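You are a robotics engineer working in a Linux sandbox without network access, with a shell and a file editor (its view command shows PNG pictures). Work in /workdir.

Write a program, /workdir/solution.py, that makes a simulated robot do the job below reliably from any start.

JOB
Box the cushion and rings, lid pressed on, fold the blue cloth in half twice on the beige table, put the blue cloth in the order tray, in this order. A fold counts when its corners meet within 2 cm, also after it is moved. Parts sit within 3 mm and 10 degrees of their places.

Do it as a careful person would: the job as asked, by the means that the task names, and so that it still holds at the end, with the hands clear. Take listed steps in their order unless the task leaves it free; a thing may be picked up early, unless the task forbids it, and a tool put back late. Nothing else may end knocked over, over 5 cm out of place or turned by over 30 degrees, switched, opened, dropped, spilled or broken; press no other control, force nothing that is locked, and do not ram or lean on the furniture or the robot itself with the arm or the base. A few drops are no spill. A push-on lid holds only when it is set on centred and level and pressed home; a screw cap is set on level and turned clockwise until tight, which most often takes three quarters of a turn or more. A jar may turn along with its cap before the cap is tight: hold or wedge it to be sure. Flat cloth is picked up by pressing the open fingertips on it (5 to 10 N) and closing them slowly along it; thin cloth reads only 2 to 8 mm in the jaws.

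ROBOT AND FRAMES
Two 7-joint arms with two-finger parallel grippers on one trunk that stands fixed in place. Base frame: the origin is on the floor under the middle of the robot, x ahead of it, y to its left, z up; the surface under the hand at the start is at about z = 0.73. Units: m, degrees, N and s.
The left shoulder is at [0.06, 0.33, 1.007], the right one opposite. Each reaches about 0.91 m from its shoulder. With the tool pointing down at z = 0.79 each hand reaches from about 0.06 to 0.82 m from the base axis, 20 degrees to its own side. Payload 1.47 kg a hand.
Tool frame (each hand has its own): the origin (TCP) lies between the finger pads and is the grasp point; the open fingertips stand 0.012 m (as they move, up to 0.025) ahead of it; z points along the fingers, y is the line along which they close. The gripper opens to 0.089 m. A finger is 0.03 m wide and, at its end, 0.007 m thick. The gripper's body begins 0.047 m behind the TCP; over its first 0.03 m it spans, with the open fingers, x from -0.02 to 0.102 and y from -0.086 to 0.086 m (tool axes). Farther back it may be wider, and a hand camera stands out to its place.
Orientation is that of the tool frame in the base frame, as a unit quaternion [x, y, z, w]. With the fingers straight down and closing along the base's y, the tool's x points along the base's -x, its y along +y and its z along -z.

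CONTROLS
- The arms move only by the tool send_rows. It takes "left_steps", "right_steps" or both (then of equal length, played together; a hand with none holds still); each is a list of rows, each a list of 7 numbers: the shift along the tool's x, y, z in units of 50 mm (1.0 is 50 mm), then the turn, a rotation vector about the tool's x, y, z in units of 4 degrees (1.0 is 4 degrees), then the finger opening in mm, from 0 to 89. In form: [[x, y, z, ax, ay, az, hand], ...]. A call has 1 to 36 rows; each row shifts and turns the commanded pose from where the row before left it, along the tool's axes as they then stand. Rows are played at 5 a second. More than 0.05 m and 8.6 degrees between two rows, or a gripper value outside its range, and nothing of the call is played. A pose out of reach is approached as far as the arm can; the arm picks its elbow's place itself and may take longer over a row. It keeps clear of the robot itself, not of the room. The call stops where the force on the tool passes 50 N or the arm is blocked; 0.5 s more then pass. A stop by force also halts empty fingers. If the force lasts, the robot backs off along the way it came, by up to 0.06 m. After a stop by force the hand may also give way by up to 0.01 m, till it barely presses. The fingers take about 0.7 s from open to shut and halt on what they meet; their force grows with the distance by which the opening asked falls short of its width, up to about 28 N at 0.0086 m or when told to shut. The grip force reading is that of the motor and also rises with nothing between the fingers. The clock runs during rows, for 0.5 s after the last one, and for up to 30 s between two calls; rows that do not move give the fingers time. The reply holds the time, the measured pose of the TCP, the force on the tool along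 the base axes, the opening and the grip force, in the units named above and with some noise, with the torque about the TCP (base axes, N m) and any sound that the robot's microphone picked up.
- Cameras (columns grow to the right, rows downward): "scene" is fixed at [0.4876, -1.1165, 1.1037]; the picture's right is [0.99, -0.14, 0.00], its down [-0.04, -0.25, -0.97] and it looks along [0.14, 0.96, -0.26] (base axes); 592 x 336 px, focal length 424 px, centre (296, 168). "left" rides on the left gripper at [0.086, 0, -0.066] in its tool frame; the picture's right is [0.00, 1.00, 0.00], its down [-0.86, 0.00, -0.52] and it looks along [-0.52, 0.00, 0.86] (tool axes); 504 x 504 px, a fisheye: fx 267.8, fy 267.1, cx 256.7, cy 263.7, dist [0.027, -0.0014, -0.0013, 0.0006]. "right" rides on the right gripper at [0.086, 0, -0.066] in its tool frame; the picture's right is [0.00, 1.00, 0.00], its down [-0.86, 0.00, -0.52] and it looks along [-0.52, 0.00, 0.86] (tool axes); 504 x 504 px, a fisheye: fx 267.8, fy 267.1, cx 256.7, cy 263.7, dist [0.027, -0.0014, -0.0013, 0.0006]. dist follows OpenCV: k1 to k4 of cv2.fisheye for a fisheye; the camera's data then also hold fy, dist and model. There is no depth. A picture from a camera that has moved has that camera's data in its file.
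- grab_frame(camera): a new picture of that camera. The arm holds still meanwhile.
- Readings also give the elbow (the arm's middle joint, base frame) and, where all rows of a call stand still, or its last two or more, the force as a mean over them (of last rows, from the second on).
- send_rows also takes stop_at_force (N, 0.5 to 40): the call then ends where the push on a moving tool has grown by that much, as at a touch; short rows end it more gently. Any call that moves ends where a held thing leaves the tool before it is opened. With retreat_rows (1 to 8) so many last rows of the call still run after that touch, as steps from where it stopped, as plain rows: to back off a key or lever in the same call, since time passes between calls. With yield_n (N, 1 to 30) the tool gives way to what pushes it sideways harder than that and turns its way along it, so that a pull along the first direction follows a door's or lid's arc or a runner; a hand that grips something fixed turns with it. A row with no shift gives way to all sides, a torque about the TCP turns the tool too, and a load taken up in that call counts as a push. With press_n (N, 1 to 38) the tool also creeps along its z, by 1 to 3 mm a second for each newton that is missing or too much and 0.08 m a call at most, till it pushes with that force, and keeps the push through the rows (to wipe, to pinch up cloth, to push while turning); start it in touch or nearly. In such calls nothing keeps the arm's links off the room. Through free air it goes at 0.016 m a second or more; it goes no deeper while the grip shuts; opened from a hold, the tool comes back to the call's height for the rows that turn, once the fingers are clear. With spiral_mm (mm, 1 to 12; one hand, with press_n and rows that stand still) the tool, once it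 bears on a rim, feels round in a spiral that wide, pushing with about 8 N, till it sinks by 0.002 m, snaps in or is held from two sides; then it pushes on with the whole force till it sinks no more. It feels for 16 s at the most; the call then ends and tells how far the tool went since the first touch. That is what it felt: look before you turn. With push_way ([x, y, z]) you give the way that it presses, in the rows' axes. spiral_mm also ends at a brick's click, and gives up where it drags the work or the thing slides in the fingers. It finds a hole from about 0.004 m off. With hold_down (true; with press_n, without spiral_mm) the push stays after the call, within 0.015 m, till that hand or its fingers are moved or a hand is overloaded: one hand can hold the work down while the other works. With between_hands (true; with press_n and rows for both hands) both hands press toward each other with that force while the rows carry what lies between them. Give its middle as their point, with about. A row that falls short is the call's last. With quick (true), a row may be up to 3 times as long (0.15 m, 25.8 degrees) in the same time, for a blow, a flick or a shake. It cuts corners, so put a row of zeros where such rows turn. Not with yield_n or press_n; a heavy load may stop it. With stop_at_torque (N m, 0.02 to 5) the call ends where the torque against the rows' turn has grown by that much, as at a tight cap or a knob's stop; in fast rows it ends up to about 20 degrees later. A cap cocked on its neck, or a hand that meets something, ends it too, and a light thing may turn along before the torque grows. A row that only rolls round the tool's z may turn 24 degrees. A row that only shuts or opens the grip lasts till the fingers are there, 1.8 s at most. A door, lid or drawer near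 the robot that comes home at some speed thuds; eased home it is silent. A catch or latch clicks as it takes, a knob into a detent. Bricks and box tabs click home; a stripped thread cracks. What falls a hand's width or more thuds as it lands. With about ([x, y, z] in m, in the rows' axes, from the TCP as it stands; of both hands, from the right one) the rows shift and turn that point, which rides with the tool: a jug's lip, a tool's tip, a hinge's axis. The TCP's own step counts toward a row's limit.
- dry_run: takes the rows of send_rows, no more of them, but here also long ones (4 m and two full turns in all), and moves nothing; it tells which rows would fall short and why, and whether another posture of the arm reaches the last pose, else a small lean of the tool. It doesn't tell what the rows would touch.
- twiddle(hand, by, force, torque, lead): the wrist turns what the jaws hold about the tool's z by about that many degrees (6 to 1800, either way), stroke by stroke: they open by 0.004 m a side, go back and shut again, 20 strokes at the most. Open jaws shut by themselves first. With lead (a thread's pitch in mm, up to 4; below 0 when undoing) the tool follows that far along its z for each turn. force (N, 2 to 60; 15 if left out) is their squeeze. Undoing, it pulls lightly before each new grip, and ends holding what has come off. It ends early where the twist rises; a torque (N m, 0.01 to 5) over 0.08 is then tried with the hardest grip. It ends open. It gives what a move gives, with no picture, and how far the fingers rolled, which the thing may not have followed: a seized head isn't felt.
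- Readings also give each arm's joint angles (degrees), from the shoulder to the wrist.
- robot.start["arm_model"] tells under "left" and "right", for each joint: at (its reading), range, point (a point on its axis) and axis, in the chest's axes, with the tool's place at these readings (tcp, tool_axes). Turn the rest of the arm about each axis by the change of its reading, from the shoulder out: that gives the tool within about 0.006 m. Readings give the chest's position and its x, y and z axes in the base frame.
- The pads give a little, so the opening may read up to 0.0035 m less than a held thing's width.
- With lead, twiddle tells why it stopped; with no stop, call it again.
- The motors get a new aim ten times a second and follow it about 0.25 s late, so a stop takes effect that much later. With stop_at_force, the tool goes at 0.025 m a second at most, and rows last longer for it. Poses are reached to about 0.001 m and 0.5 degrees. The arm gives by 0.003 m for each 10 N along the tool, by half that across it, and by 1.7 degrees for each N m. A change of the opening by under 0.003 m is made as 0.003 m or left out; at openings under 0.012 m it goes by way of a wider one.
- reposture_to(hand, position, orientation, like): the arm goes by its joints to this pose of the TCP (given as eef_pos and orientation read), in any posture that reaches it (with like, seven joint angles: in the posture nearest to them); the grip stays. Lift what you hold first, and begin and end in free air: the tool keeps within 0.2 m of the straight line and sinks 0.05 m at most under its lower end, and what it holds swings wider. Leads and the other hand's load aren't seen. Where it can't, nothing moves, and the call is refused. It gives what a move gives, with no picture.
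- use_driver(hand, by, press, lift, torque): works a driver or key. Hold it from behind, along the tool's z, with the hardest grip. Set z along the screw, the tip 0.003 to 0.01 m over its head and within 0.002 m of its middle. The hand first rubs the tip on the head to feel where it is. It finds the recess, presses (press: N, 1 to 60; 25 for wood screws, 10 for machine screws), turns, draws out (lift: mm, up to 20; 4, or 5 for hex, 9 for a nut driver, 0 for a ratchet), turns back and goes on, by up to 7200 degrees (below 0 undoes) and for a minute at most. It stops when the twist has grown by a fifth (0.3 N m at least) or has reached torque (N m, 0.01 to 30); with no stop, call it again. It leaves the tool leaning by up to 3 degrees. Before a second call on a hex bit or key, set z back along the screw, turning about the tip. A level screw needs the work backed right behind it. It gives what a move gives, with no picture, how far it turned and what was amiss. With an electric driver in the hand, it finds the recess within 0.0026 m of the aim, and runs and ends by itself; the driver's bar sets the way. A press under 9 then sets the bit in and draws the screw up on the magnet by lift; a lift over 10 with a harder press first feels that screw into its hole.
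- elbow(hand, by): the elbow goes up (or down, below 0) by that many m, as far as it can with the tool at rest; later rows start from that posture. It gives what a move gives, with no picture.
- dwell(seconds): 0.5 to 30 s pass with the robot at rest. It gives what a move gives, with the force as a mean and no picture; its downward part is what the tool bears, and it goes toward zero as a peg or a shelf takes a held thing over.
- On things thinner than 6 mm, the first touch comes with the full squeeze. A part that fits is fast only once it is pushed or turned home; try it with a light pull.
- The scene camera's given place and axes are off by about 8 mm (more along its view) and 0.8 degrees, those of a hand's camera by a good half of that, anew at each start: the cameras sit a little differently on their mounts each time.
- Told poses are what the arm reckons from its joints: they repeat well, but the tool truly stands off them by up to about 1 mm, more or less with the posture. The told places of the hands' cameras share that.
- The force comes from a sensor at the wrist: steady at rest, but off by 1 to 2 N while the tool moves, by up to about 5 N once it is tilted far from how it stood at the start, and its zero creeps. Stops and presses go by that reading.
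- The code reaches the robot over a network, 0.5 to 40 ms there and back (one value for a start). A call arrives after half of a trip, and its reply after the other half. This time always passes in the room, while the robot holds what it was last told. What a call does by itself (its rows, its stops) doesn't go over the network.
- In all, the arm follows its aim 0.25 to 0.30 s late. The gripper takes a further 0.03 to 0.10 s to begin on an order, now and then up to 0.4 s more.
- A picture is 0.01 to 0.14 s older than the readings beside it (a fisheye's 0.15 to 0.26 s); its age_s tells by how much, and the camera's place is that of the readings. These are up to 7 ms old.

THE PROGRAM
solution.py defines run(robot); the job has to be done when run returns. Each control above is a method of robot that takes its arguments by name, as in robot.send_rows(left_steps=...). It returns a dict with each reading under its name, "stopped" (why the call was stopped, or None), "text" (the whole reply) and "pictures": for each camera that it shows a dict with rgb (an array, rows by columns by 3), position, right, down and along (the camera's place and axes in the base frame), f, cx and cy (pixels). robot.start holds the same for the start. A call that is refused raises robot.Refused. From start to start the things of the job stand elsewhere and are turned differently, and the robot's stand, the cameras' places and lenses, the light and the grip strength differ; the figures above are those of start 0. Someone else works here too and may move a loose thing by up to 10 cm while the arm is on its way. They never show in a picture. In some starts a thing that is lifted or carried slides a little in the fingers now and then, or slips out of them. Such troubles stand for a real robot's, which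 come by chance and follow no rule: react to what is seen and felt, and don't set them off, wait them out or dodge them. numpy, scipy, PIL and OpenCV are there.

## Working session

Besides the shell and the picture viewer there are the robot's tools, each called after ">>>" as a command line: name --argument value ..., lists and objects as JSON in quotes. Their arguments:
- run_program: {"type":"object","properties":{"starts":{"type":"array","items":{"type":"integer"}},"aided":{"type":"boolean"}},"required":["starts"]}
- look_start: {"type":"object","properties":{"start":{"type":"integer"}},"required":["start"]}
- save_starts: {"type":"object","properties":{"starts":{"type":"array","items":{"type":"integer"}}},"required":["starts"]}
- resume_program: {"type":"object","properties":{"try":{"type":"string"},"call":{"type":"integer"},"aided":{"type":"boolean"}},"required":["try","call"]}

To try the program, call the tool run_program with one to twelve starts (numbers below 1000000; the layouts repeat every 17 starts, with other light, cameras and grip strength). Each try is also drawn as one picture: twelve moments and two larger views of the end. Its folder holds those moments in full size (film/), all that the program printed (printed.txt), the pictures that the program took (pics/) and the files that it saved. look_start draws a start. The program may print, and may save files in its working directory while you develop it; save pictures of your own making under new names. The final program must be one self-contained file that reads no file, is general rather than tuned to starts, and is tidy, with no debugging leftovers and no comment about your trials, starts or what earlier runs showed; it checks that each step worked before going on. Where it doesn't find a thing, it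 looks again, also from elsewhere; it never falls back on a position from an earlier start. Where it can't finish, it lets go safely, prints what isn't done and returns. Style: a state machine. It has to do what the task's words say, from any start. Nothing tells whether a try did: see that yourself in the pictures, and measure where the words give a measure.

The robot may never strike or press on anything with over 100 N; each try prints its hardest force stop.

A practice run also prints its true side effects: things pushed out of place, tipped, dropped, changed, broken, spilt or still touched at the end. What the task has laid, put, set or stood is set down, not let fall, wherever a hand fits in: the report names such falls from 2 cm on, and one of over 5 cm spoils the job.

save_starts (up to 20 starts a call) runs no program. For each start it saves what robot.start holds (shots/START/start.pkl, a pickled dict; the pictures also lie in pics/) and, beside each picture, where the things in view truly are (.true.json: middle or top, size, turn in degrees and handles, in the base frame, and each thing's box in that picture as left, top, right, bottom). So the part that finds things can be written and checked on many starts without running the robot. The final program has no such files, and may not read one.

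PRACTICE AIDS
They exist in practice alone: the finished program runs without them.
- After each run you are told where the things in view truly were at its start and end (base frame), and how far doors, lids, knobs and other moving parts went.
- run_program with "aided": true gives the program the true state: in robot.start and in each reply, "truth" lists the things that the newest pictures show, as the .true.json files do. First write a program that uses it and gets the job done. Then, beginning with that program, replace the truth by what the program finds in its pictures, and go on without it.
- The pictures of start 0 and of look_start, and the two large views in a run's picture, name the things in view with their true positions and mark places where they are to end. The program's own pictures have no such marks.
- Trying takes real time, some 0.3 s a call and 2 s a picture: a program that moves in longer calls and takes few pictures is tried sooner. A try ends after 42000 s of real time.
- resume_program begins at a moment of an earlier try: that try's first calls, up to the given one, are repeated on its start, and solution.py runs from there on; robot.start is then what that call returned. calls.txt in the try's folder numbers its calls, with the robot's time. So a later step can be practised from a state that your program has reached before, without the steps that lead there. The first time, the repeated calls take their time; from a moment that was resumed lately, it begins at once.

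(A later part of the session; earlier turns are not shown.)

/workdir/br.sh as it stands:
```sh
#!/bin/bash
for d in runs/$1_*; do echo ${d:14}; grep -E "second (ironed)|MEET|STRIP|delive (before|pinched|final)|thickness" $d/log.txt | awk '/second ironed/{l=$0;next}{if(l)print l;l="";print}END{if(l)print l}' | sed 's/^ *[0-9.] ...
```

```bash
cd /workdir; cat dev/folding.py
```

```text
# --------------------------------------------------------------------------
# Spreading, folding and delivering the cloth
# --------------------------------------------------------------------------

def leaning(hand, tips, yaw, way, most, farthest):
    """The pose with the shut fingertips at a point, leaning one way only as far as the reach needs."""
    for degrees in range(0, most + 1, 2):
        pose = tilted(tips, yaw, way, degrees)
        if in_reach(hand, pose, farthest):
            return pose
    return None


def slanted(pose, way, degrees):
    """A pose turned about its shut fingertips, so that the fingers slant more towards a heading."""
    turned = Pose(pose.p, pose.yaw, pose.lean + np.radians(degrees) * np.cross(-UP, at(direction(way), 0)))
    return turned.shifted(tip_reach(0) * (pose.R - turned.R)[:, 2])


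def tilted(tips, yaw, way, degrees):
    """The pose with the shut fingertips at a point and the fingers slanting towards a heading."""
    return slanted(Pose(tips + tip_reach(0) * UP, yaw), way, degrees)


def reaching(hand, tips, yaw):
    outward = heading(np.asarray(tips)[:2] - SHOULDER[hand])
    pose = leaning(hand, tips, yaw, outward, 70, 0.615)
    if pose is None:
        raise Trouble(f"the {hand} hand cannot reach its place")
    return pose


def pinching(hand, tips, yaw):
    """Like reaching, but with both fingertips at one height wherever that can be done."""
    outward = heading(np.asarray(tips)[:2] - SHOULDER[hand])
    return leaning(hand, tips, yaw, nearest_angle(yaw, outward, 180), 20, 0.63) or reaching(hand, tips, yaw)


def spaced(poses):
    """The hands' poses, with the left hand leaning outward where the wrists would be too near each other."""
    if len(poses) == 1:
        return poses
    across = (poses["right"].p - poses["left"].p)[:2]
    return {**poses, "left": slanted(poses["left"], heading(across),
                                     np.interp(np.linalg.norm(across), [0.11, 0.17], [16, 0]))}


def cant(opening, thickness):
    """The slant at which one fingertip stands on cloth of this thickness and the other on the table."""
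    return np.degrees(np.arcsin(thickness / (max(opening, 13) / 1000 + 0.007)))


def curve(*points):
    """A dozen points along the Bezier curve with these four control points."""
    u = np.linspace(0, 1, 13)[1:, None]
    return np.hstack([(1 - u) ** 3, 3 * u * (1 - u) ** 2, 3 * u ** 2 * (1 - u), u ** 3]) @ np.array(points)


class Grip:
    """A place where a hand pinches up a pleat, and the heading of that pleat into the cloth."""

    def __init__(self, xy, inward):
        self.xy, self.inward = np.asarray(xy, float), float(inward)

    @classmethod
    def near(cls, point, inward, inset):
        return cls(point + inset * inward, heading(inward))


class Folding:
    """Both hands' work on the cloth."""

    CLEAR_Z = TABLE_Z + 0.11
    ASIDE = Pose((0.5, 0.37, 1.02), 180)
    SIDE = {"left": 1, "right": -1}
    LAYER = 0.0027
    PRESSED_LAYER = 0.0013
    PRESSED_STACK = 0.0046
    PINNED = 0.038
    FLAP = 0.046
    SKIM = 0.005
    INSET = 0.028
    LAST_NEW_START = 1700
    TRAY_TRACK = ((-0.185, 0.055), (-0.12, 0.088), (-0.06, 0.092), (0.01, 0.09), (0.055, 0.05), (0.09, 0.012))

    def __init__(self, cell):
        self.cell, self.rig = cell, cell.rig
        self.held = {}
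        self.opening = 40
        self.lane = None
        self.outline = None
        self.tried = Counter()
        self.draws = self.openings = self.folds = 0
        self.open_way = self.tray_floor = None
        self.calibrated = self.doubled = self.smoothed = self.held_far = self.met_on_table = False

    @property
    def may_start_anew(self):
        return self.rig.reading["time"] < self.LAST_NEW_START

    # ---- looking ----

    def tips(self, hand):
        pose = self.rig.pose(hand)
        return pose.p + tip_reach(0) * pose.R[:, 2]

    def go(self, paths, **options):
        for hand in paths:
            self.rig.lift_elbow(hand)
        if not self.rig.follow(paths, **options):
            raise Trouble(self.rig.reading["stopped"] or "a hand cannot reach its place")

    def withdraw(self, goals, **options):
        """Takes empty hands up and over to these poses."""
        for _ in range(2):
            for hand in goals:
                self.cell.rise(hand)
                self.rig.unwind(hand)
                self.rig.lift_elbow(hand)
            if self.rig.follow({hand: [goal] for hand, goal in goals.items()}, **options):
                return
        raise Trouble("a hand cannot reach its place")

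    def find_tray(self):
        """Finds the tray with the left hand's camera; gives the view that shows it."""
        places = [self.cell.tray.middle] if self.cell.tray else []
        for x, y in places + [(0.45, 0.36), (0.53, 0.40), (0.38, 0.28), (0.55, 0.22)]:
            self.withdraw({"left": reaching("left", (x - 0.02, y - 0.02, 1.01), 180), "right": Cell.PARK["right"]},
                          jaw=60, rest=2)
            view = self.cell.look("left")
            tray = spot_tray(view, Grid(view.p, 0.36, 0.0015))
            if tray:
                self.cell.tray = tray
                return view
        raise Trouble("the tray was not found")

    def observe(self):
        """The cloth's outline, from over the lane, or from over the tray if it lies there."""
        over = self.lane + (0.16, 0)
        for shift in ((0, 0), (0.12, 0), (0, -0.18), (-0.05, 0.1)):
            if not self.held:
                self.withdraw({"left": self.ASIDE})
            self.withdraw({"right": reaching("right", at(over + (-0.02, -0.08) + shift, 1.0), 180)}, rest=2)
            outline = Outline(self.cell.look(), over)
            if not self.held and (not outline.found or self.cell.tray.distance(outline.centre) < 0):
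                outline = Outline(self.find_tray(), self.cell.tray.middle)
            if outline.found:
                return outline
        raise Trouble("the cloth was not found")

    def sight(self, corners, z):
        """Takes each hand's camera over a corner, given as a guess and its outward heading, and finds it."""
        poses = {hand: reaching(hand, at(xy - 0.055 * direction(outward), TABLE_Z + 0.07),
                                nearest_angle(outward + 180, mid_yaw(hand, xy)))
                 for hand, (xy, outward) in corners.items()}
        self.withdraw(poses, jaw=20, rest=2)
        found = {}
        for hand, (xy, outward) in corners.items():
            view = self.cell.look(hand)
            sightings = (finder(view, xy, outward, z) for finder in (close_corner, outer_corner))
            found[hand] = next((place for place in sightings if place is not None), None)
            if found[hand] is None:
                raise Trouble("a corner of the cloth does not show clearly")
        return found

    def calibrate(self, corner, outward):
        """Finds the left camera's mounting error by looking at a flat corner from all round."""
        views, sightings, z = [], [], TABLE_Z + 0.003
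        for yaw, height in ((90, 0.07), (150, 0.13), (210, 0.07), (270, 0.07), (270, 0.13)):
            pose = reaching("left", at(corner + 0.05 * direction(yaw), TABLE_Z + height), yaw)
            self.go({"left": [pose]}, jaw=20, rest=2)
            view = self.cell.look("left")
            found = close_corner(view, corner, outward, z)
            if found is not None:
                views.append(view)
                sightings.append(found)
        if len(views) < 4:
            raise Trouble("the left camera could not be calibrated")
        self.cell.mounts["left"], self.calibrated = mount_from_point(views, sightings, z), True

    # ---- feeling ----

    def feel(self, hand, xy, way, z):
        """Presses the shut fingertips down, crosswise to a way, on what is about this high; gives its height."""
        down = reaching(hand, at(xy, z + 0.006), nearest_angle(way + 90, mid_yaw(hand, xy), 180))
        if np.linalg.norm(self.tips(hand)[:2] - xy) > 0.05:
            self.withdraw({hand: down.at_height(self.CLEAR_Z)}, jaw=0)
        above = down.shifted(0.035 * UP)
        self.go({hand: [self.rig.pose(hand).at_height(above.p[2]), above, down]}, jaw=0, step=0.02)
        self.rig.press([hand], 5, 8)
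        return self.tips(hand)[2]

    def corners_meet(self, hand, guess, outward, floor):
        """Presses the open corner flat. All four layers reach it if it is about as thick there as farther in."""
        out, z = direction(outward), floor + 0.005
        self.withdraw({hand: reaching(hand, at(guess - 0.066 * out, TABLE_Z + 0.08),
                                      nearest_angle(outward + 180, mid_yaw(hand, guess)))}, jaw=20, rest=2)
        corner = outer_corner(self.cell.look(hand), guess, outward, z)
        if corner is None:
            raise Trouble("a corner of the cloth does not show clearly")
        inner, outer = (self.feel(hand, corner - depth * out, outward, z) - floor for depth in (0.033, 0.013))
        print(f"  thickness: {1000 * outer:.1f} mm at the corner, {1000 * inner:.1f} mm farther in")
        self.rig.press([hand], 12, 25)
        return outer > 0.0036 and inner < 0.0052 and -0.0004 < (inner + self.PRESSED_STACK) / 2 - outer < 0.0009

    # ---- handling ----

    def wrist_yaw(self, hand, grip, turn):
        """Of the two yaws that fit a grip, the one that leaves the wrist more room for a turn."""
        middle = mid_yaw(hand, grip.xy)
        yaws = [nearest_angle(grip.inward + side, middle) for side in (0, 180)]
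        return min(yaws, key=lambda yaw: max(abs(yaw - middle), abs(yaw + turn - middle)))

    def stroke(self, jaws, ways, force, thickness=0.0):
        """Takes the jaws through these openings with the fingertips pressed down.

        Where a hand has a way, one finger goes that way and the other stays, on cloth of this thickness.
        """
        rows = {}
        for hand, way in ways.items():
            start, first, poses = self.rig.pose(hand), self.rig.jaw[hand], []
            for jaw in jaws:
                pose = start.shifted((tip_reach(first / 1000) - tip_reach(jaw / 1000)) * start.R[:, 2])
                if way is not None:
                    pose = slanted(pose, way, cant(jaw, thickness) - cant(first, thickness))
                    pose = pose.shifted(abs(jaw - first) / 2000 * at(direction(way), 0))
                poses.append(pose)
            rows[hand] = [[*row[:6], jaw] for row, jaw in zip(self.rig.rows(hand, poses), jaws)]
        self.rig.send(rows, press_n=force)

    def touch(self, poses, force):
        """Lowers the fingertips to these poses, or till they touch, and presses."""
        for hand, pose in poses.items():
            sink = tip_reach(0) - tip_reach(self.rig.jaw[hand] / 1000)
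            self.rig.move(hand, pose.shifted(-sink * UP), step=0.012, stop_at_force=0.6 * force)
        self.rig.press(poses, force, 3)

    def pinch(self, places, yaws, opening, force, sweep=None, thickness=0.0):
        """Presses the open fingertips evenly down and draws them together, or sweeps one towards the other."""
        rig, self.opening = self.rig, opening
        above = spaced({hand: reaching(hand, at(xy, self.CLEAR_Z), yaws[hand]) for hand, xy in places.items()})
        down = spaced({hand: slanted(pinching(hand, at(xy, TABLE_Z + 0.001), yaws[hand]), sweep or 0,
                                     cant(opening, thickness)) for hand, xy in places.items()})
        self.go({hand: [above[hand], down[hand].shifted(0.03 * UP)] for hand in places}, jaw=opening)
        self.touch(down, force)
        if sweep is None:
            rig.press(places, force, 4, yield_n=1)
        self.stroke([*np.linspace(opening, 13, round((opening - 13) / 4) + 1)[1:], 0, 0],
                    dict.fromkeys(places, sweep), force, thickness)
        self.held.update(dict.fromkeys(places, 0.0))
        self.go({hand: [rig.pose(hand).shifted(0.015 * UP)] for hand in places}, step=0.008, rest=1)

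    def take_edge(self, points, way, layers):
        """Pins the cloth a flap's width inside these points of an edge, and pushes the flap up against the pin."""
        flap, yaws = self.PINNED, self.square_yaws(dict.fromkeys(points, way))
        opening = flap + 0.01
        self.pinch({hand: xy + (flap - opening / 2) * direction(way) for hand, xy in points.items()},
                   yaws, 1000 * opening, 12, way, layers * self.PRESSED_LAYER)
        self.check_holds()

    def level(self, xy):
        """Whether both fingertips find one surface here, clear of the board's edge and the tray's rim."""
        return abs(self.cell.tray.distance(xy)) > 0.035 and abs(self.cell.board.distance(xy)) > 0.028

    def can_pinch(self, hand, xy):
        return self.level(xy) and np.linalg.norm(xy - SHOULDER[hand]) < 0.74

    def take_pleats(self, grips, turns, openings=(40, 48)):
        """Pinches pleats up, from one opening after another till they hold. A narrow one takes fewer layers."""
        yaws = {hand: self.wrist_yaw(hand, grip, turns[hand]) for hand, grip in grips.items()}
        for opening in openings:
            self.pinch({hand: grip.xy for hand, grip in grips.items()}, yaws, opening, min(opening / 4, 10))
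            if all(self.rig.width(hand) > 0.0018 for hand in grips):
                break
        self.held.update({hand: yaws[hand] - grip.inward for hand, grip in grips.items()})
        self.check_holds()

    def check_holds(self):
        if not all(self.rig.width(hand) > 0.0015 for hand in self.held):
            raise Trouble("the cloth is not between the fingers")

    def let_go(self, hands):
        """Lowers the pleats to the table and strokes them open."""
        rig = self.rig
        for hand in hands:
            rig.move(hand, rig.pose(hand).shifted((TABLE_Z - 0.004 - self.tips(hand)[2]) * UP),
                     step=0.005, stop_at_force=2.5)
            rig.move(hand, rig.pose(hand).shifted(0.002 * UP))
        rig.set_jaws(hands, 13)
        self.stroke(np.linspace(13, min(self.opening + 12, 70), 8)[1:], dict.fromkeys(hands), 5)
        for hand in hands:
            del self.held[hand]
        self.lift_off(hands)

    def yaws_for(self, inwards):
        """The yaws at which the held pleats point these ways, as far as the wrists turn."""
        yaws = {}
        for hand, inward in inwards.items():
            now, middle = self.rig.pose(hand).yaw, mid_yaw(hand, self.lane + (0.2, 0))
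            yaws[hand] = np.clip(nearest_angle(inward + self.held[hand], now), middle - 150, middle + 150)
        return yaws

    def stance(self, middle, z, span, across, yaws):
        """Both hands' poses at the ends of a level line, or the one hand's at its middle."""
        return {hand: reaching(hand, at(middle + self.SIDE[hand] * span / 2 * direction(across), z), yaw)
                for hand, yaw in yaws.items()}

    def play(self, stances, **options):
        self.go({hand: [spaced(stance)[hand] for stance in stances] for hand in stances[0]}, **options)
< truncated lines 312-478 >
...2, -0.03), 180, 0.24, {"left": -75, "right": grip.inward + turn})
        self.let_go(["right"])
        return "open"

    def free_right_hand(self):
        """After a miss of the right hand alone, the left one keeps its corner."""
        if self.rig.width("left") < 0.0015 or self.tips("left")[2] > TABLE_Z + 0.03:
            self.free_hands()
        elif "right" in self.held:
            self.let_go(["right"])

    def hem_grips(self):
        """The ways in which both hands can take the ends of a side that lies straight."""
        choices = [{hand: Grip.near(*end, 0.028) for hand, end in zip(hands, hem)}
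                   for hem in self.outline.hems() for hands in (("right", "left"), ("left", "right"))]
        return [grips for grips in choices if all(self.can_pinch(hand, grips[hand].xy) for hand in grips)]

    def turn_out(self):
        """Spreads the cloth anew by the two corners of a side that lies straight."""
        def awkward(grips):
            """Grows with the hands' lean, with a cloth laid away from the robot, and with crossed arms."""
            leans = [np.linalg.norm(pinching(hand, at(grip.xy, TABLE_Z), grip.inward).lean)
                     for hand, grip in grips.items()]
            return sum(leans) + 0.15 * self.faces_out(grips) + 5 * max(0, grips["right"].xy[1] - grips["left"].xy[1])

        self.spread(min(self.hem_grips(), key=awkward))
        return "size up"

    def square_yaws(self, ways):
        """Yaws at which the jaws close along these headings, with the cameras clear of each other."""
        def handy(hand):
            now = self.rig.pose(hand)
            return np.clip(now.yaw, mid_yaw(hand, now.p) - 60, mid_yaw(hand, now.p) + 60)

        return {hand: nearest_angle(way + 90, 180 + 45 * self.SIDE[hand] if len(ways) == 2 else handy(hand), 180)
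                for hand, way in ways.items()}

    def lift_off(self, hands):
        """Raises the fingers from the cloth, moving the jaws to shed a hem that clings to a tip."""
        rig = self.rig
        starts = {hand: rig.pose(hand) for hand in hands}
        rig.follow({hand: [start.shifted(0.025 * UP)] for hand, start in starts.items()}, step=0.013)
        rig.send({hand: [[0, 0, 0, 0, 0, 0, max(13, abs(rig.jaw[hand] - 40))]] * 3 for hand in hands})
        self.go({hand: [start.shifted(0.05 * UP)] for hand, start in starts.items()})

    def hop(self, poses, jaw, force):
        """Takes the fingertips over to these poses nearby, and presses them down there."""
        self.go({hand: [self.rig.pose(hand).at_height(pose.p[2] + 0.05), pose.shifted(0.05 * UP),
                        pose.shifted(0.025 * UP)] for hand, pose in poses.items()}, jaw=jaw, step=0.03)
        self.touch(poses, force)

    def iron(self, ends, ways, gap):
        """Pins the cloth with one finger while the other, a gap higher, skims its top layer out to an edge."""
        yaws = self.square_yaws(ways)
        self.hop(spaced({hand: tilted(at(end - 0.073 * direction(ways[hand]), TABLE_Z + 0.001),
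                                      yaws[hand], ways[hand], cant(22, gap)) for hand, end in ends.items()}), 22, 5)
        self.stroke(np.linspace(22, 89, 10)[1:], ways, 5, gap)
        self.lift_off(ends)

    def iron_corners(self, corners, gap):
        """Strokes corners out, as far as the board; each is given as its place and its outward heading."""
        ways = {hand: outward for hand, (_, outward) in corners.items()}
        ends = {hand: xy + 1.4 * min(0, self.cell.board.distance(xy)) * direction(outward)
                for hand, (xy, outward) in corners.items()}
        yaws = self.square_yaws(ways)
        self.withdraw({hand: reaching(hand, at(ends[hand] - 0.04 * direction(ways[hand]), self.CLEAR_Z), yaws[hand])
                       for hand in corners}, jaw=22)
        self.iron(ends, ways, gap)

    def slide(self, start, yaw, turn, goal):
        """Presses the left hand's open fingers on the cloth, and so turns and slides it on the table."""
        def pose(xy, share):
            return pinching("left", at(xy, TABLE_Z + 0.001), yaw + share * turn)

        self.withdraw({"left": reaching("left", at(start, self.CLEAR_Z), yaw), "right": Cell.PARK["right"]}, jaw=89)
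        self.go({"left": [pose(start, 0).shifted(0.02 * UP)]})
        self.touch({"left": pose(start, 0)}, 8)
        pressed = self.rig.pose("left").p[2] - pose(start, 0).p[2]
        path = [pose((goal[0], start[1]), 0.7), pose(goal, 1)]
        self.go({"left": [step.shifted(pressed * UP) for step in path]}, step=0.01, turn=4, rest=1, press_n=8)
        self.lift_off(["left"])

    def drop(self):
        """Opens the jaws and rises, for pleats that are held just over the table."""
        rig, hands = self.rig, list(self.held)
        rig.set_jaws(hands, 13)
        rig.set_jaws(hands, 36, 3)
        self.held.clear()
        self.go({hand: [rig.pose(hand).shifted(0.045 * UP)] for hand in hands}, step=0.02)

    def tip_flap(self, way):
        """Opens the jaws on a flap that stands in them, pushes it over one way and strokes it flat."""
        rig, ahead = self.rig, direction(way)
        ends = {hand: self.tips(hand)[:2] + self.FLAP * ahead for hand in self.held}
        rig.set_jaws(ends, 13)
        self.held.clear()
        self.go({hand: [rig.pose(hand).shifted(at(along * ahead, up)) for along, up in ((0.045, 0), (0.06, 0.03))]
                 for hand in ends}, jaw=26, step=0.008)
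        self.iron(ends, dict.fromkeys(ends, way), self.SKIM)

    def lay_flap(self, way, gap):
        """Lets go of a folded edge, presses the crease so that it no longer rolls, and strokes the flap out."""
        ahead, ways = direction(way), dict.fromkeys(self.held, way)
        ends, yaws = {hand: self.tips(hand)[:2] + self.FLAP * ahead for hand in ways}, self.square_yaws(ways)
        self.drop()
        self.hop(spaced({hand: reaching(hand, at(xy - 0.14 * ahead, TABLE_Z + 0.001), yaws[hand])
                         for hand, xy in ends.items()}), 13, 8)
        for short in (0.04, 0):
            self.iron({hand: xy - short * ahead for hand, xy in ends.items()}, ways, gap)

    def check_layers(self, hand, way):
        """Makes sure that no layer lies on the table behind the edge that this hand has lifted."""
        along = np.outer(np.linspace(-0.03, 0.04, 15), direction(self.rig.pose(hand).yaw))
        points = np.insert(self.tips(hand)[:2] - 0.026 * direction(way) + along, 2, TABLE_Z + 0.004, axis=1)
        view = self.cell.look(hand)
        if view.sample(cloth_pixels(view), view.project(points[None])).mean() > 0.25:
            raise Trouble("a layer stayed behind")

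    def put_back(self, edge, way):
        """Lays an edge down where it was taken from, and strokes it flat."""
        goals = {hand: at(xy + self.FLAP * direction(way), TABLE_Z + 0.018) for hand, xy in edge.items()}
        self.go({hand: [self.rig.pose(hand).shifted(goals[hand] - self.tips(hand))] for hand in edge}, step=0.015)
        self.tip_flap(way + 180)

    def fold(self, starts, ends, layers, allowance):
        """Takes an edge beside these corners, carries it over on to the opposite corners and strokes it flat.

        It is laid an allowance off them, for the way that the layers shift in the later steps.
        Gives the places of the doubled corners.
        """
        way, z = heading(sum(ends[hand] - starts[hand] for hand in starts)), TABLE_Z + layers * self.LAYER
        ahead, inward = direction(way), {hand: direction(way + 90 * self.SIDE[hand]) for hand in starts}
        edge = {hand: xy + self.INSET * inward[hand] for hand, xy in starts.items()}
        yaws = self.square_yaws(dict.fromkeys(starts, way))

        def stance(hand, share, height):
            goal = ends[hand] + allowance + self.INSET * inward[hand]
            tips = at(edge[hand] + share * (goal - edge[hand]) + (1 - 2 * share) * self.FLAP * ahead, TABLE_Z + height)
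            return slanted(reaching(hand, tips, yaws[hand]), way + 180, share * 12)

        def carry(*track):
            self.play([{hand: stance(hand, *point) for hand in starts} for point in track], step=0.018, rest=2)
            self.check_holds()

        try:
            self.take_edge(edge, way, layers)
            carry((0.12, 0.05), (0.3, 0.09))
            self.check_layers("right", way)
        except Trouble:
            if self.held:
                self.put_back(edge, way)
            raise
        for track in (((0.5, 0.112), (0.72, 0.093)), ((0.88, 0.056), (0.97, 0.032)), ((0.93, 0.07), (0.97, 0.032))):
            carry(*track)
            seen = {hand: close_corner(self.cell.look(hand), ends[hand], way - 45 * self.SIDE[hand], z)
                    for hand in starts}
            shifts = {hand: xy - ends[hand] for hand, xy in seen.items() if xy is not None}
            ends.update({hand: seen[hand] for hand in shifts})
            if track[-1][0] > 0.9 and all(shift @ ahead < 0.004 for shift in shifts.values()):
                break
        carry((1, z - TABLE_Z + 0.012))
        self.lay_flap(way, 0.003 + 0.001 * layers)
        return ends

    def smooth(self):
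        """Strokes all four corners out; a blunt one from behind the tip of the ear that may lie on top of it."""
        quad, self.smoothed = Quad(self.outline), True
        for left, right in ((2, 1), (3, 0)):
            pair = {"left": quad.corner(left), "right": quad.corner(right)}
            for hand, (xy, outward) in pair.items():
                shortfalls = np.arange(2 * self.outline.distance(xy) - 0.032, 0.004, -0.05)
                if len(shortfalls):
                    self.withdraw(Cell.PARK)
                for short in shortfalls:
                    self.iron_corners({hand: (xy - short * direction(outward), outward)}, 0.002)
            self.iron_corners(pair, 0.002)
        return "size up"

    def turn_over(self):
        """Turns the cloth over by the edge that was held last, so that what is tucked under comes to lie on top."""
        quad = Quad(self.outline)
        left, right = quad.corners[[2, 1] if self.held_far else [3, 0]]
        way, end = (180, 0.055) if self.held_far else (0, 0.275)
        points = {}
        for hand, corner, other in (("left", left, right), ("right", right, left)):
            points[hand] = corner + (self.INSET + 1.4 * self.outline.distance(corner)) * unit(other - corner)
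        self.take_edge(points, nearest_angle(heading(left - right) + 90, way, 180), 1)
        self.lay(self.lane + (end, 0), way, 0.26, {"left": 270, "right": 90})
        self.held_far = not self.held_far
        self.tip_flap(way)
        return "size up"

    def first_fold(self):
        """Folds the far half of the cloth on to the near half."""
        quad, z = Quad(self.outline), TABLE_Z + 0.003
        if not self.calibrated:
            self.calibrate(*quad.corner(2))
        starts = self.sight({"left": quad.corner(2), "right": quad.corner(1)}, z)
        ends = self.fold(starts, {"left": quad.corners[3], "right": quad.corners[0]}, 1, (0.001, 0.007))
        self.iron_corners({"left": (ends["left"], 135), "right": (ends["right"], 225)}, 0.003)
        self.folds, self.open_way, self.doubled = 1, 225, True
        return "size up"

    def turn_strip(self):
        """Turns the strip to point away from the robot, with its open side to the right."""
        quad = Quad(self.outline)
        along = heading(quad.middles[2] - quad.middles[0])
        goal = self.lane + (0.16, np.clip(-self.lane[1], -0.05, 0.05))
        self.slide(quad.corners.mean(0), along + 90, 180 - along, goal)
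        return "size up"

    def second_fold(self):
        """Folds the far half of the strip on to the near half."""
        quad, z = Quad(self.outline), TABLE_Z + 0.006
        end, start = (self.sight({"right": quad.corner(k)}, z)["right"] for k in (0, 1))
        self.withdraw({hand: reaching(hand, at(quad.middles[1] + (0, 0.1 * side), self.CLEAR_Z), 180 + 90 * side)
                       for hand, side in self.SIDE.items()})
        ends = self.fold({"left": quad.corners[2], "right": start}, {"left": quad.corners[3], "right": end},
                         2, (-0.008, 0.003))
        self.withdraw({"left": self.ASIDE})
        self.iron_corners({"right": (ends["right"], 225)}, 0.004)
        self.folds = 2
        return "size up"

    def check_fold(self):
        """Feels whether the corners meet on the table."""
        xy, outward = Quad(self.outline).corner(0)
        floor = self.feel("right", xy + 0.045 * direction(outward - 90), outward, TABLE_Z)
        self.met_on_table = self.corners_meet("right", xy, outward, floor)
        if not self.met_on_table and self.may_start_anew:
            self.folds, self.tried = 0, Counter()
            raise Trouble("the cloth's corners do not meet")
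        return "deliver"

    def deliver(self):
        """Squeezes the corner where the creases meet, and draws the cloth low over a corner of the tray."""
        corner, outward = Quad(self.outline).corner(2)
        self.find_tray()
        way = nearest_angle(self.cell.tray.yaw + 45, 110, 90)
        ahead, middle = direction(way), self.cell.tray.middle + 0.011 * direction(way - 45)
        self.tray_floor = self.feel("left", middle - 0.09 * ahead, way, TABLE_Z + 0.004)
        place, gate = corner - 0.021 * direction(outward), middle - 0.225 * ahead
        self.cell.rise("left")
        self.pinch({"left": place}, {"left": outward}, 80, 4)
        self.check_holds()
        track = [at(xy, TABLE_Z + 0.015)
                 for xy in curve(place, place + 0.07 * direction(outward), gate - 0.07 * ahead, gate)]
        track += [at(middle + along * ahead, TABLE_Z + height) for along, height in self.TRAY_TRACK]
        path, tail = [], place - 0.1 * direction(outward)
        for tips in track:
            tail = tips[:2] + 0.1 * unit(tail - tips[:2])
            path.append(reaching("left", tips, heading(tips[:2] - tail)))
        self.go({"left": path}, step=0.018, rest=1)
        self.check_holds()
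        self.drop()
        self.open_way = way + 180
        return "inspect"

    def inspect(self):
        """Makes sure that the cloth lies inside the tray, and that its corners still meet."""
        outline = Outline(self.find_tray(), self.cell.tray.middle)
        self.folds, self.tried = 0, Counter()
        if not outline.found or self.cell.tray.distance(outline.rim).max() > -0.002 or outline.cover > 0.33:
            raise Trouble("the cloth does not lie folded in the tray")
        quad = Quad(outline)
        xy, outward = quad.corner(np.argmax(quad.corners @ direction(self.open_way)))
        clear = self.cell.tray.distance(xy) < -0.014
        if clear and self.corners_meet("left", xy, outward, self.tray_floor) and self.met_on_table:
            return "done"
        if self.may_start_anew:
            raise Trouble("the cloth's corners no longer meet")
        return "loose fold"
```

```bash
cd /workdir; cat dev/job.py
```

```text
# --------------------------------------------------------------------------
# The state machine
# --------------------------------------------------------------------------

class State:
    """A step, how often it may be begun, and what frees the hands and follows when it fails."""

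    def __init__(self, step, tries, recover, after_trouble=None):
        self.step, self.tries, self.recover, self.after_trouble = step, tries, recover, after_trouble


class Job:
    TIME_LIMIT = 2700
    ENDINGS = {"done": "done",
               "loose fold": "not done: the cloth lies folded in the tray, but its corners were not felt to meet"}

    def __init__(self, robot):
        self.robot, self.cell = robot, Cell(robot)
        self.boxing, self.folding = boxing, folding = Boxing(self.cell), Folding(self.cell)
        self.states = {
            "survey": State(boxing.survey, 3, boxing.free_hand),
            "set box": State(boxing.set_box, 8, boxing.free_hand),
            "calibrate": State(boxing.calibrate, 4, boxing.free_hand),
            "cushion": State(boxing.put_cushion, 8, boxing.free_hand),
            "ring": State(boxing.put_ring, 18, boxing.free_hand),
            "lid": State(boxing.put_lid, 8, boxing.free_hand),
            "press": State(boxing.press_lid, 6, boxing.free_hand),
            "lane": State(folding.find_lane, 3, folding.free_hands),
            "size up": State(folding.size_up, 400, folding.free_hands),
            "draw out": State(folding.draw_out, 200, folding.free_hands, "size up"),
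            "fetch": State(folding.fetch, 20, folding.free_hands, "size up"),
            "open": State(folding.open_out, 300, folding.free_right_hand),
            "turn out": State(folding.turn_out, 60, folding.free_hands, "size up"),
            "smooth": State(folding.smooth, 60, folding.free_hands, "size up"),
            "turn over": State(folding.turn_over, 60, folding.free_hands, "size up"),
            "first fold": State(folding.first_fold, 60, folding.free_hands, "size up"),
            "turn strip": State(folding.turn_strip, 60, folding.free_hands, "size up"),
            "second fold": State(folding.second_fold, 60, folding.free_hands, "size up"),
            "check fold": State(folding.check_fold, 60, folding.free_hands, "size up"),
            "deliver": State(folding.deliver, 60, folding.free_hands, "size up"),
            "inspect": State(folding.inspect, 60, folding.free_hands, "size up"),
        }

    def attempt(self, step):
        """Runs a step; gives what it returns, or None if it failed."""
        try:
            return step()
        except (Trouble, self.robot.Refused) as trouble:
            print(f"  trouble: {trouble}")
            return None

    def run(self, name="survey"):
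        while name in self.states and self.states[name].tries and self.cell.rig.reading["time"] < self.TIME_LIMIT:
            state = self.states[name]
            state.tries -= 1
            print(f"{self.cell.rig.reading['time']:4.0f} s: {name}")
            following = self.attempt(state.step)
            if following is None:
                self.attempt(state.recover)
            name = following or state.after_trouble or name
        self.attempt(self.folding.free_hands)
        self.attempt(lambda: self.folding.withdraw(Cell.PARK))
        print(self.ENDINGS.get(name, f"not done: the step '{name}' and all that follows it"))


def run(robot):
    Job(robot).run()
```

```bash
cd /workdir; sed -n 310,480p dev/folding.py
```

```text
    def play(self, stances, **options):
        self.go({hand: [spaced(stance)[hand] for stance in stances] for hand in stances[0]}, **options)

    def hang(self, middle, length, yaws):
        """Lifts the cloth clear of the table and takes it to a place; gives the hands' span."""
        tips = [self.tips(hand)[:2] for hand in sorted(yaws)]
        start, line = np.mean(tips, axis=0), tips[0] - tips[-1]
        span, across = np.linalg.norm(line), nearest_angle(heading(line), 90)
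        now = {hand: self.rig.pose(hand).yaw for hand in yaws}
        self.play([self.stance(start + share * (middle - start),
                               TABLE_Z + np.interp(share, [0, 0.5], [0.4 * length, length + 0.045]),
                               span, across + share * (90 - across),
                               {hand: now[hand] + share * (yaws[hand] - now[hand]) for hand in yaws})
                   for share in np.linspace(0, 1, 7)], step=0.035, rest=3)
        self.check_holds()
        return span

    def stretch(self, middle, span, yaws):
        """Draws the hands apart till the cloth between them is taut; gives their span."""
        z = self.tips("left")[2]

        def tension():
            return (self.rig.force("right") - self.rig.force("left"))[1] / 2

        for _ in range(12):
            before, span = tension(), span + 0.01
            self.play([self.stance(middle, z, span, 90, yaws)], rest=3)
            self.check_holds()
            if tension() > before + 0.4:
                break
        return span - 0.005

    def lay(self, end, way, length, inwards):
        """Hangs the cloth up over the lane and trails it down, the hands moving one way to an end."""
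        yaws, ahead, run = self.yaws_for(inwards), direction(way), length + 0.09
        self.smoothed = False
        over = np.maximum(end - run * ahead, (self.lane[0] + 0.1, -1))
        span = self.hang(over, length, yaws)
        if len(yaws) == 2:
            span = self.stretch(over, span, yaws)
        track = ((run, length + 0.045), (run, length + 0.015), (run - 0.07, length - 0.025), (0.025, 0.018), (0, 0.014))
        self.play([self.stance(end - to_go * ahead, TABLE_Z + height, span, 90, yaws) for to_go, height in track],
                  step=0.028)
        self.check_holds()

    def faces_out(self, grips):
        """Whether the cloth, held by these corners, has to be trailed away from the robot."""
        left = grips["left"].xy if "left" in grips else self.tips("left")[:2]
        return bool(direction(grips["right"].inward - 90) @ (left - grips["right"].xy) > 0)

    def spread(self, grips):
        """Hangs the cloth by two neighbouring corners and trails it out flat."""
        outward = self.faces_out(grips)
        inwards = {"left": -135, "right": 135} if outward else {"left": -45, "right": 45}
        self.take_pleats(grips, {hand: nearest_angle(inwards[hand] - grip.inward, 0) for hand, grip in grips.items()})
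        self.lay(self.lane + (0.31 if outward else 0.02, 0), 0 if outward else 180, 0.275, inwards)
        self.let_go(["left", "right"])
        self.held_far = outward

    def free_hands(self):
        """Lays down whatever the hands still hold."""
        if self.held:
            self.let_go(list(self.held))

    # ---- states ----

    def find_lane(self):
        """Finds the near end of the free lane between the tray and the board."""
        cell = self.cell
        self.find_tray()
        left, right = cell.tray.corners[:, 1].min(), cell.board.corners[:, 1].max()
        self.lane = np.array([max(cell.table.corner[0] + 0.08, 0.33), min((left + right) / 2, left - 0.18)])
        return "size up"

    def size_up(self):
        """Checks what the last step made of the cloth, and chooses the next, or a new start if none leads on."""
        self.outline = self.observe()
        self.doubled = self.doubled and self.outline.cover < 0.62
        step = self.fitting_step(Quad(self.outline))
        self.tried[step] += 1
        if step and self.tried[step] <= 4:
            return step
        self.folds, self.tried = 0, Counter()
        return "draw out"

    def fitting_step(self, quad):
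        """The step that takes the cloth on from how it lies; None if there is none."""
        if self.folds == 2:
            return "check fold" if quad.measures(0.157, 0.157, 0.02) else None
        if self.folds == 1:
            if quad.measures(0.154, 0.315, 0.012 if self.may_start_anew and not self.tried["turn strip"] else 0.025):
                return "turn strip"
            return "second fold" if quad.measures(0.31, 0.155, 0.025) else None
        smoothings = self.tried["smooth"] + self.tried["turn over"]
        leeway = 0.011 + 0.001 * smoothings
        if quad.measures(0.31, 0.31, leeway, leeway) and self.tried["first fold"] <= smoothings:
            return "first fold"
        if self.outline.cover > 0.85 and quad.measures(0.305, 0.305, 0.04, 0.07):
            return "turn over" if self.smoothed else "smooth"
        return "turn out" if self.outline.cover > 0.62 and self.hem_grips() else None

    def draw_out(self):
        """Hangs the cloth by a corner and trails it out along its diagonal."""
        outline, tips = self.outline, self.outline.rim[::3]
        way = self.open_way
        if way is None:
            corner = plainest(outline.corners) if outline.cover > 0.55 else None
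            way = heading((corner.p if corner else SHOULDER["left"]) - outline.centre)
            way += 0 if corner else 70 * self.draws
        inset, openings = (0.045, (30, 35, 42)) if self.doubled else (0.027, (40, 48))
        grips = (Grip.near(tip, outline.inward(tip), inset) for tip in tips[np.argsort(-tips @ direction(way))])
        grip = next((grip for grip in grips if self.can_pinch("left", grip.xy)), None)
        if grip is None:
            return "fetch"
        self.draws, self.openings, self.open_way = self.draws + 1, 0, way + 25
        self.withdraw({"right": Cell.PARK["right"]})
        self.take_pleats({"left": grip}, {"left": nearest_angle(-40, grip.inward) - grip.inward}, openings)
        self.open_way = None
        self.lay(self.lane + (0.01, 0.13), 140, 0.385, {"left": -40})
        return "open"

    def fetch(self):
        """Drags cloth that the left hand cannot take back into the lane with the right hand."""
        inside = self.outline.inside
        places = inside[np.argsort(np.linalg.norm(inside - self.outline.centre + (0.02, 0), axis=1))]
        place = next((xy for xy in places if self.level(xy)), places[0])
        self.take_pleats({"right": Grip(place, 0)}, {"right": 0}, (50,))
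        yaw = self.rig.pose("right").yaw
        track = ((place, 0.2), (self.lane + (0.2, 0), 0.2), (self.lane + (0.1, 0), 0.03))
        self.go({"right": [reaching("right", at(xy, TABLE_Z + height), yaw) for xy, height in track]}, step=0.03)
        self.let_go(["right"])
        return "size up"

    def neighbour(self, outline, held):
        """A grip on a corner next to the held one: a clean one, or else the blunt apex of a triangle."""
        corner = plainest(corner for corner in outline.corners if 0.245 < np.linalg.norm(corner.p - held) < 0.31
                          and max(leg.way @ unit(held - corner.p) for leg in corner.legs) > 0.95)
        if corner:
            return Grip.near(corner.p, corner.inward, 0.028)
        apex = outline.rim[outline.rim[:, 0] > outline.rim[:, 0].max() - 0.008].mean(0)
        if outline.farthest(held)[0] < held[0] + 0.14 < apex[0] and 0.22 < np.linalg.norm(apex - held) < 0.31:
            return Grip.near(apex, outline.inward(apex), 0.024)
        return None

    def open_out(self):
        """With one corner in the left hand, takes a neighbouring corner, or brings one to light.

        Cloth that does not reach a diagonal's length is not held by a corner, but its tail is one.
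        """
        if not self.held:
            return "size up"
        outline, held = self.observe(), self.tips("left")[:2]
        self.check_holds()
        tail, grip = outline.farthest(held), self.neighbour(outline, held)
        self.openings += 1
        diagonal = 0.335 if self.draws == self.openings == 1 else 0.311
        if np.linalg.norm(tail - held) < diagonal or self.openings > (5 if grip else 3):
            self.outline, self.open_way = outline, max(heading(tail - held), -35)
            self.let_go(["left"])
            return "draw out"
        if grip:
            self.spread({"right": grip})
            return "size up"
        ring = outline.rim[np.abs(np.linalg.norm(outline.rim - tail, axis=1) - 0.095) < 0.002]
        grips = (Grip.near(point, outline.inward(point, 0.03), 0.02) for point in ring)
        grip = max(grips, key=lambda grip: np.linalg.norm(grip.xy - held) + self.level(grip.xy))
        turn = nearest_angle(90 - heading(held - grip.xy), 0)
        self.take_pleats({"right": grip}, {"right": turn})
        self.lay(self.lane + (0.02, -0.03), 180, 0.24, {"left": -75, "right": grip.inward + turn})
        self.let_go(["right"])
        return "open"
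```

```bash
cd /workdir; cat dev/qlib.py dev/q39.py dev/q42.py dev/q43.py; cat var.sh last.sh; cat dev/full.py; ./br.sh 139 | cut -c1-220 | head -80
```

```text
def scene(F): truth(F.rig); SH.append(cv2.resize(TOP['scene'][60:210,190:362,::-1],(390,340)))
def cam(F,h=None):
    if h: F.rig.picture(h)
    SH.append(cv2.resize(SPY['pics'][-1][2]['rgb'][110:420,80:435,::-1],(390,340)))
def top(F,half=0.195):
    _,h,pic=SPY['pics'][-1][:3]; v=View(pic,F.cell.mounts[h],F.cell.table); g=Grid(F.outline.centre,half,half/195); SH.append(g.warp(v,v.rgb,0.733)[365:25:-1,::-1,::-1].copy()[:340,:390])
def label(t): cv2.putText(SH[-1],str(t),(5,22),0,0.7,(0,255,255),2)
def sheet():
    while len(SH)%4 or not SH: SH.append(np.zeros((340,390,3),np.uint8))
    cv2.imwrite('sheet.png',np.vstack([np.hstack(SH[i:i+4]) for i in range(0,len(SH),4)]))
LAST['quiet']=True
def close(F,pair,z):
    try: F.sight(pair,z)
    except Trouble as e: print(e)
    for c in CLOSE[-len(pair):]:
        im=c['pic']['rgb'][130:400,100:410,::-1]; SH.append(cv2.convertScaleAbs(cv2.resize(im,(390,340)),alpha=150/im.mean())); label(c['hand'])
def handpic(F,h,t):
    F.rig.picture(h); im=SPY['pics'][-1][2]['rgb'][190:460,100:410,::-1]; SH.append(cv2.convertScaleAbs(cv2.resize(im,(390,340)),alpha=130/im.mean())); label(t)
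PICS={'left':[],'right':[]}
def both(F,t):
    for h in PICS:
        F.rig.picture(h); e=SPY['pics'][-1]; im=e[2]['rgb'][...,::-1].copy(); im=cv2.resize(im[170:386,137:377],None,fx=1.29,fy=1.29,interpolation=cv2.INTER_CUBIC)
        im=cv2.convertScaleAbs(im,alpha=125/im.mean()); v=View(e[2],F.cell.mounts[h],F.cell.table); c=cloth_of({'truth':e[3]})
        if c:
            for q in (v.project(np.array(c['own_corners']))-(137,170))*1.29: cv2.circle(im,(int(q[0]),int(q[1])),2,(0,0,255),-1)
        if h=='left': im=im[:,::-1].copy()
        cv2.putText(im,h[0]+' '+t,(5,20),0,0.6,(0,255,255),2); PICS[h].append(im)
    if t=="land": rec(F.rig,t)
def sheet2():
    rows=[]
    for L in PICS.values():
        while len(L)%5: L.append(np.zeros_like(L[0]))
        rows+=[np.hstack(L[i:i+5]) for i in range(0,len(L),5)]
    if rows: cv2.imwrite('sheet.png',np.vstack(rows))
def run(robot):
    job=restore(robot); F=job.folding; rig=F.rig
    try:
        F.outline=F.observe(); F.first_fold(); print(F.size_up()); F.turn_strip(); print(F.size_up())
        dr,ir,hop=F.drop,F.iron,F.hop
        F.drop=lambda:(both(F,'land'),dr(),both(F,'drop')); F.iron=lambda *a:(ir(*a),both(F,'iron'))
        F.second_fold(); print(F.size_up())
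    except Trouble as e: print('TROUBLE',e)
    finally: sheet2(); finish()
def run(robot):
    job=restore(robot); F=job.folding; rig=F.rig
    try:
        F.outline=F.observe(); c=F.outline.centre; h='right'; sg=1
        F.withdraw({h:reaching(h,at(c,F.CLEAR_Z),90)},jaw=22)
        for gap,force,press,n,part in ((0.008,5,1,9,(0,9)),(0.008,5,0,9,(0,9)),(0.008,5,1,9,(0,3)),(0.008,5,1,9,(3,6)),(0.008,5,1,9,(6,9)),(0.008,8,1,9,(0,9))):
            F.hop({h:tilted(at(truth(rig).mean(0)[:2]-(0.014,0),TABLE_Z+0.001),90,180,cant(22,gap))},22,force); C0=truth(rig); p0=rig.pose(h).p
            snd0=rig.send
            def snd1(r,**k):
                for row in r[h][part[0]:part[1]]: row[0]+=sg*0.003/0.05
                return snd0(r,**(k if press else {}))
            rig.send=snd1; F.stroke(np.linspace(22,89,n+1)[1:],{h:180},force,gap); rig.send=snd0; sg=-sg
            print(gap,force,press,part,'hand',mm(rig.pose(h).p-p0),'cloth',mm((truth(rig)-C0).mean(0)[:2]),rig.force(h),rig.reading['time']); F.lift_off([h])
    except Trouble as e: print('TROUBLE',e)
    finally: finish()
#!/bin/bash
echo "VAR=$1" > /workdir/dev/var.py; shift; /workdir/build.sh spy.py spyc.py ctx.py var.py "$@"
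#!/bin/bash
d=$(ls -d runs/* | tail -1); echo $d; grep -v "CTX\|^lane\|sight" $d/log.txt | cut -c1-150 | head -${1:-40}; cp $d/sheet.png v/a.png 2>/dev/null
def capped(job,minutes):
    def wrap(st):
        f=st.step
        def g():
            if time.time()-T0>60*minutes:
                for s in job.states.values(): s.tries=0
                raise Trouble('time cap')
            return f()
        st.step=g
    for st in job.states.values(): wrap(st)
def extras(job):
    global outer_corner
    import itertools
    F=job.folding; su=job.states['size up'].step; cm=F.corners_meet; oc=outer_corner
    def outer_corner(v,g,o,z):
        LAST['quiet']=True; LAST['state']='meet'; close_corner(v,g,o,z); LAST['state']=''; LAST['quiet']=False
        LAST['env']=r=oc(v,g,o,z); return r
    def sp(C,n): return int(max(np.linalg.norm((a-b)[:n]) for a,b in itertools.combinations(C,2))*1000+.5)
    def meet(h,g,o,*a):
        C0=truth(F.rig); r=cm(h,g,o,*a); C=truth(F.rig); C=C[np.argsort(C[:,2])]; A=np.array([direction(o-45),direction(o+45)])
        print('       MEET',h[0],r,f'XY {sp(C0,2)}>{sp(C,2)} 3D {sp(C0,3)}>{sp(C,3)}',*[','.join(map(str,mm(d))) for d in (LAST['env']-C[:,:2])@A.T],'dz',mm(np.ptp(C[:,2]))); return r
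    def size_up():
        n=su()
        if LAST.get('was')==0 and LAST.get('pairs') and F.open_way==225 and LAST.get('n')=='first fold':
            C=truth(F.rig); print('       STRIP',n,*[mm(C[b]-C[a]) for a,b in LAST['pairs']])
        LAST['was'],LAST['n']=F.folds,n
        return n
    job.states['size up'].step=size_up; F.corners_meet=meet
CAP=70
def run(robot):
    sys.stdout=open('log.txt','w',1)
    job=Job(robot); extras(job); capped(job,CAP)
    try: job.run()
    finally: finish()
142
STRIP turn strip [3, 5, 4] [7, 8, 12]
second ironed -7,1,8 -4,7,7 -3,8,15 XY 9 3D 17
thickness: 4.2, 5.0
MEET r True XY 9>9 3D 17>9 8,2 1,4 4,10 4,9 dz 2
delive before -7,1,6 -4,7,6 -2,8,14 XY 9 3D 16
delive pinched -7,2,9 -5,8,9 -1,9,17 XY 9 3D 19
delive final -8,9,9 -6,21,3 -1,22,11 XY 22 3D 25
thickness: 2.2, 4.1
MEET l False XY 22>22 3D 25>22 6,-3 0,6 3,19 8,18 dz 3
STRIP turn strip [-15, 4, 3] [-18, 13, 8]
second ironed -15,-17,3 -23,-11,3 -13,-7,11 XY 25 3D 26
thickness: 3.9, 5.2
MEET r False XY 25>25 3D 26>25 10,1 23,19 0,8 11,12 dz 2
STRIP turn strip [5, 5, 16] [2, 3, 1]
143
STRIP draw out [-52, 26, 3] [0, 16, 11]
STRIP draw out [-14, 20, 2] [7, 7, 8]
STRIP draw out [-38, 22, -3] [-29, 9, 2]
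144
STRIP draw out [10, -6, 9] [129, -167, 29]
145
STRIP draw out [0, 11, 14] [28, 17, 16]
STRIP turn strip [-11, 10, 10] [16, 16, 17]
second ironed -17,14,15 -72,28,0 -58,31,17 XY 77 3D 77
146
STRIP turn strip [-7, 4, 6] [25, 3, 16]
second ironed -9,12,5 -4,2,3 63,75,2 XY 99 3D 99
thickness: 2.9, 3.4
MEET r False XY 99>96 3D 99>96 9,5 2,18 6,8 82,67 dz 7
STRIP turn strip [9, 25, 3] [1, 1, 0]
second ironed -1,2,1 6,4,5 3,7,14 XY 8 3D 16
147
STRIP draw out [-5, 13, 13] [10, 12, 13]
STRIP turn strip [-9, 16, 16] [10, 16, 11]
second ironed -15,4,-2 -7,-5,2 -11,5,17 XY 16 3D 21
thickness: 3.9, 4.5
MEET r True XY 16>28 3D 21>30 15,4 0,9 -2,-14 -11,-7 dz 10
delive before -15,3,-1 -15,-20,-1 -22,-15,15 XY 27 3D 31
delive pinched -14,6,-1 -17,-18,-1 -18,-11,16 XY 25 3D 26
delive final -14,13,-2 -15,-10,-2 -15,-5,16 XY 23 3D 25
thickness: 3.6, 4.6
MEET l False XY 23>24 3D 25>24 16,3 4,19 -1,-5 -3,1 dz 4
148
149
second ironed -4,12,-1 -6,5,11 -4,7,24 XY 13 3D 25
thickness: 3.9, 4.6
MEET r True XY 13>13 3D 25>13 8,4 -3,9 2,15 -2,7 dz 2
delive before -4,12,0 -9,5,7 -6,5,18 XY 13 3D 20
delive pinched -5,10,2 -5,5,12 -1,6,21 XY 11 3D 22
delive final -8,8,3 -3,11,15 4,11,20 XY 12 3D 23
thickness: 4.3, 4.7
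MEET l True XY 12>13 3D 23>13 9,-4 1,5 1,7 11,6 dz 3
150
STRIP turn strip [-9, 11, -7] [13, 11, 15]
second ironed -11,6,6 -4,4,8 -2,2,9 XY 13 3D 14
thickness: 4.2, 4.7
MEET r True XY 13>12 3D 14>12 11,1 0,3 7,2 8,2 dz 3
delive before -11,5,6 -4,3,7 -3,1,8 XY 12 3D 13
delive pinched -9,6,7 -2,3,8 -1,2,9 XY 11 3D 13
delive final -5,9,3 0,8,4 2,8,6 XY 10 3D 11
thickness: 4.4, 4.7
MEET l True XY 10>9 3D 11>9 4,-5 0,2 5,1 8,2 dz 3
151
STRIP turn strip [-15, -14, 17] [10, 9, 12]
second ironed -8,5,5 0,-1,6 16,1,20 XY 24 3D 29
thickness: 3.1, 4.3
MEET r False XY 24>33 3D 29>33 10,5 1,9 9,3 35,7 dz 5
STRIP draw out [-33, 13, 8] [4, -25, 34]
STRIP draw out [-1, 18, 10] [-20, -10, 0]
152
STRIP turn strip [0, 5, 2] [-1, 4, 11]
second ironed -5,-3,1 -29,3,2 -30,8,4 XY 31 3D 31
thickness: 2.4, 4.0
MEET r False XY 31>32 3D 31>32 0,9 -1,13 31,5 26,3 dz 1
153
STRIP turn strip [-25, 14, 0] [10, 4, 17]
second ironed -6,5,14 -8,-3,20 0,16,23 XY 21 3D 28
thickness: 3.4, 4.6
MEET r False XY 21>22 3D 28>25 13,4 4,-2 4,-1 10,19 dz 13
```

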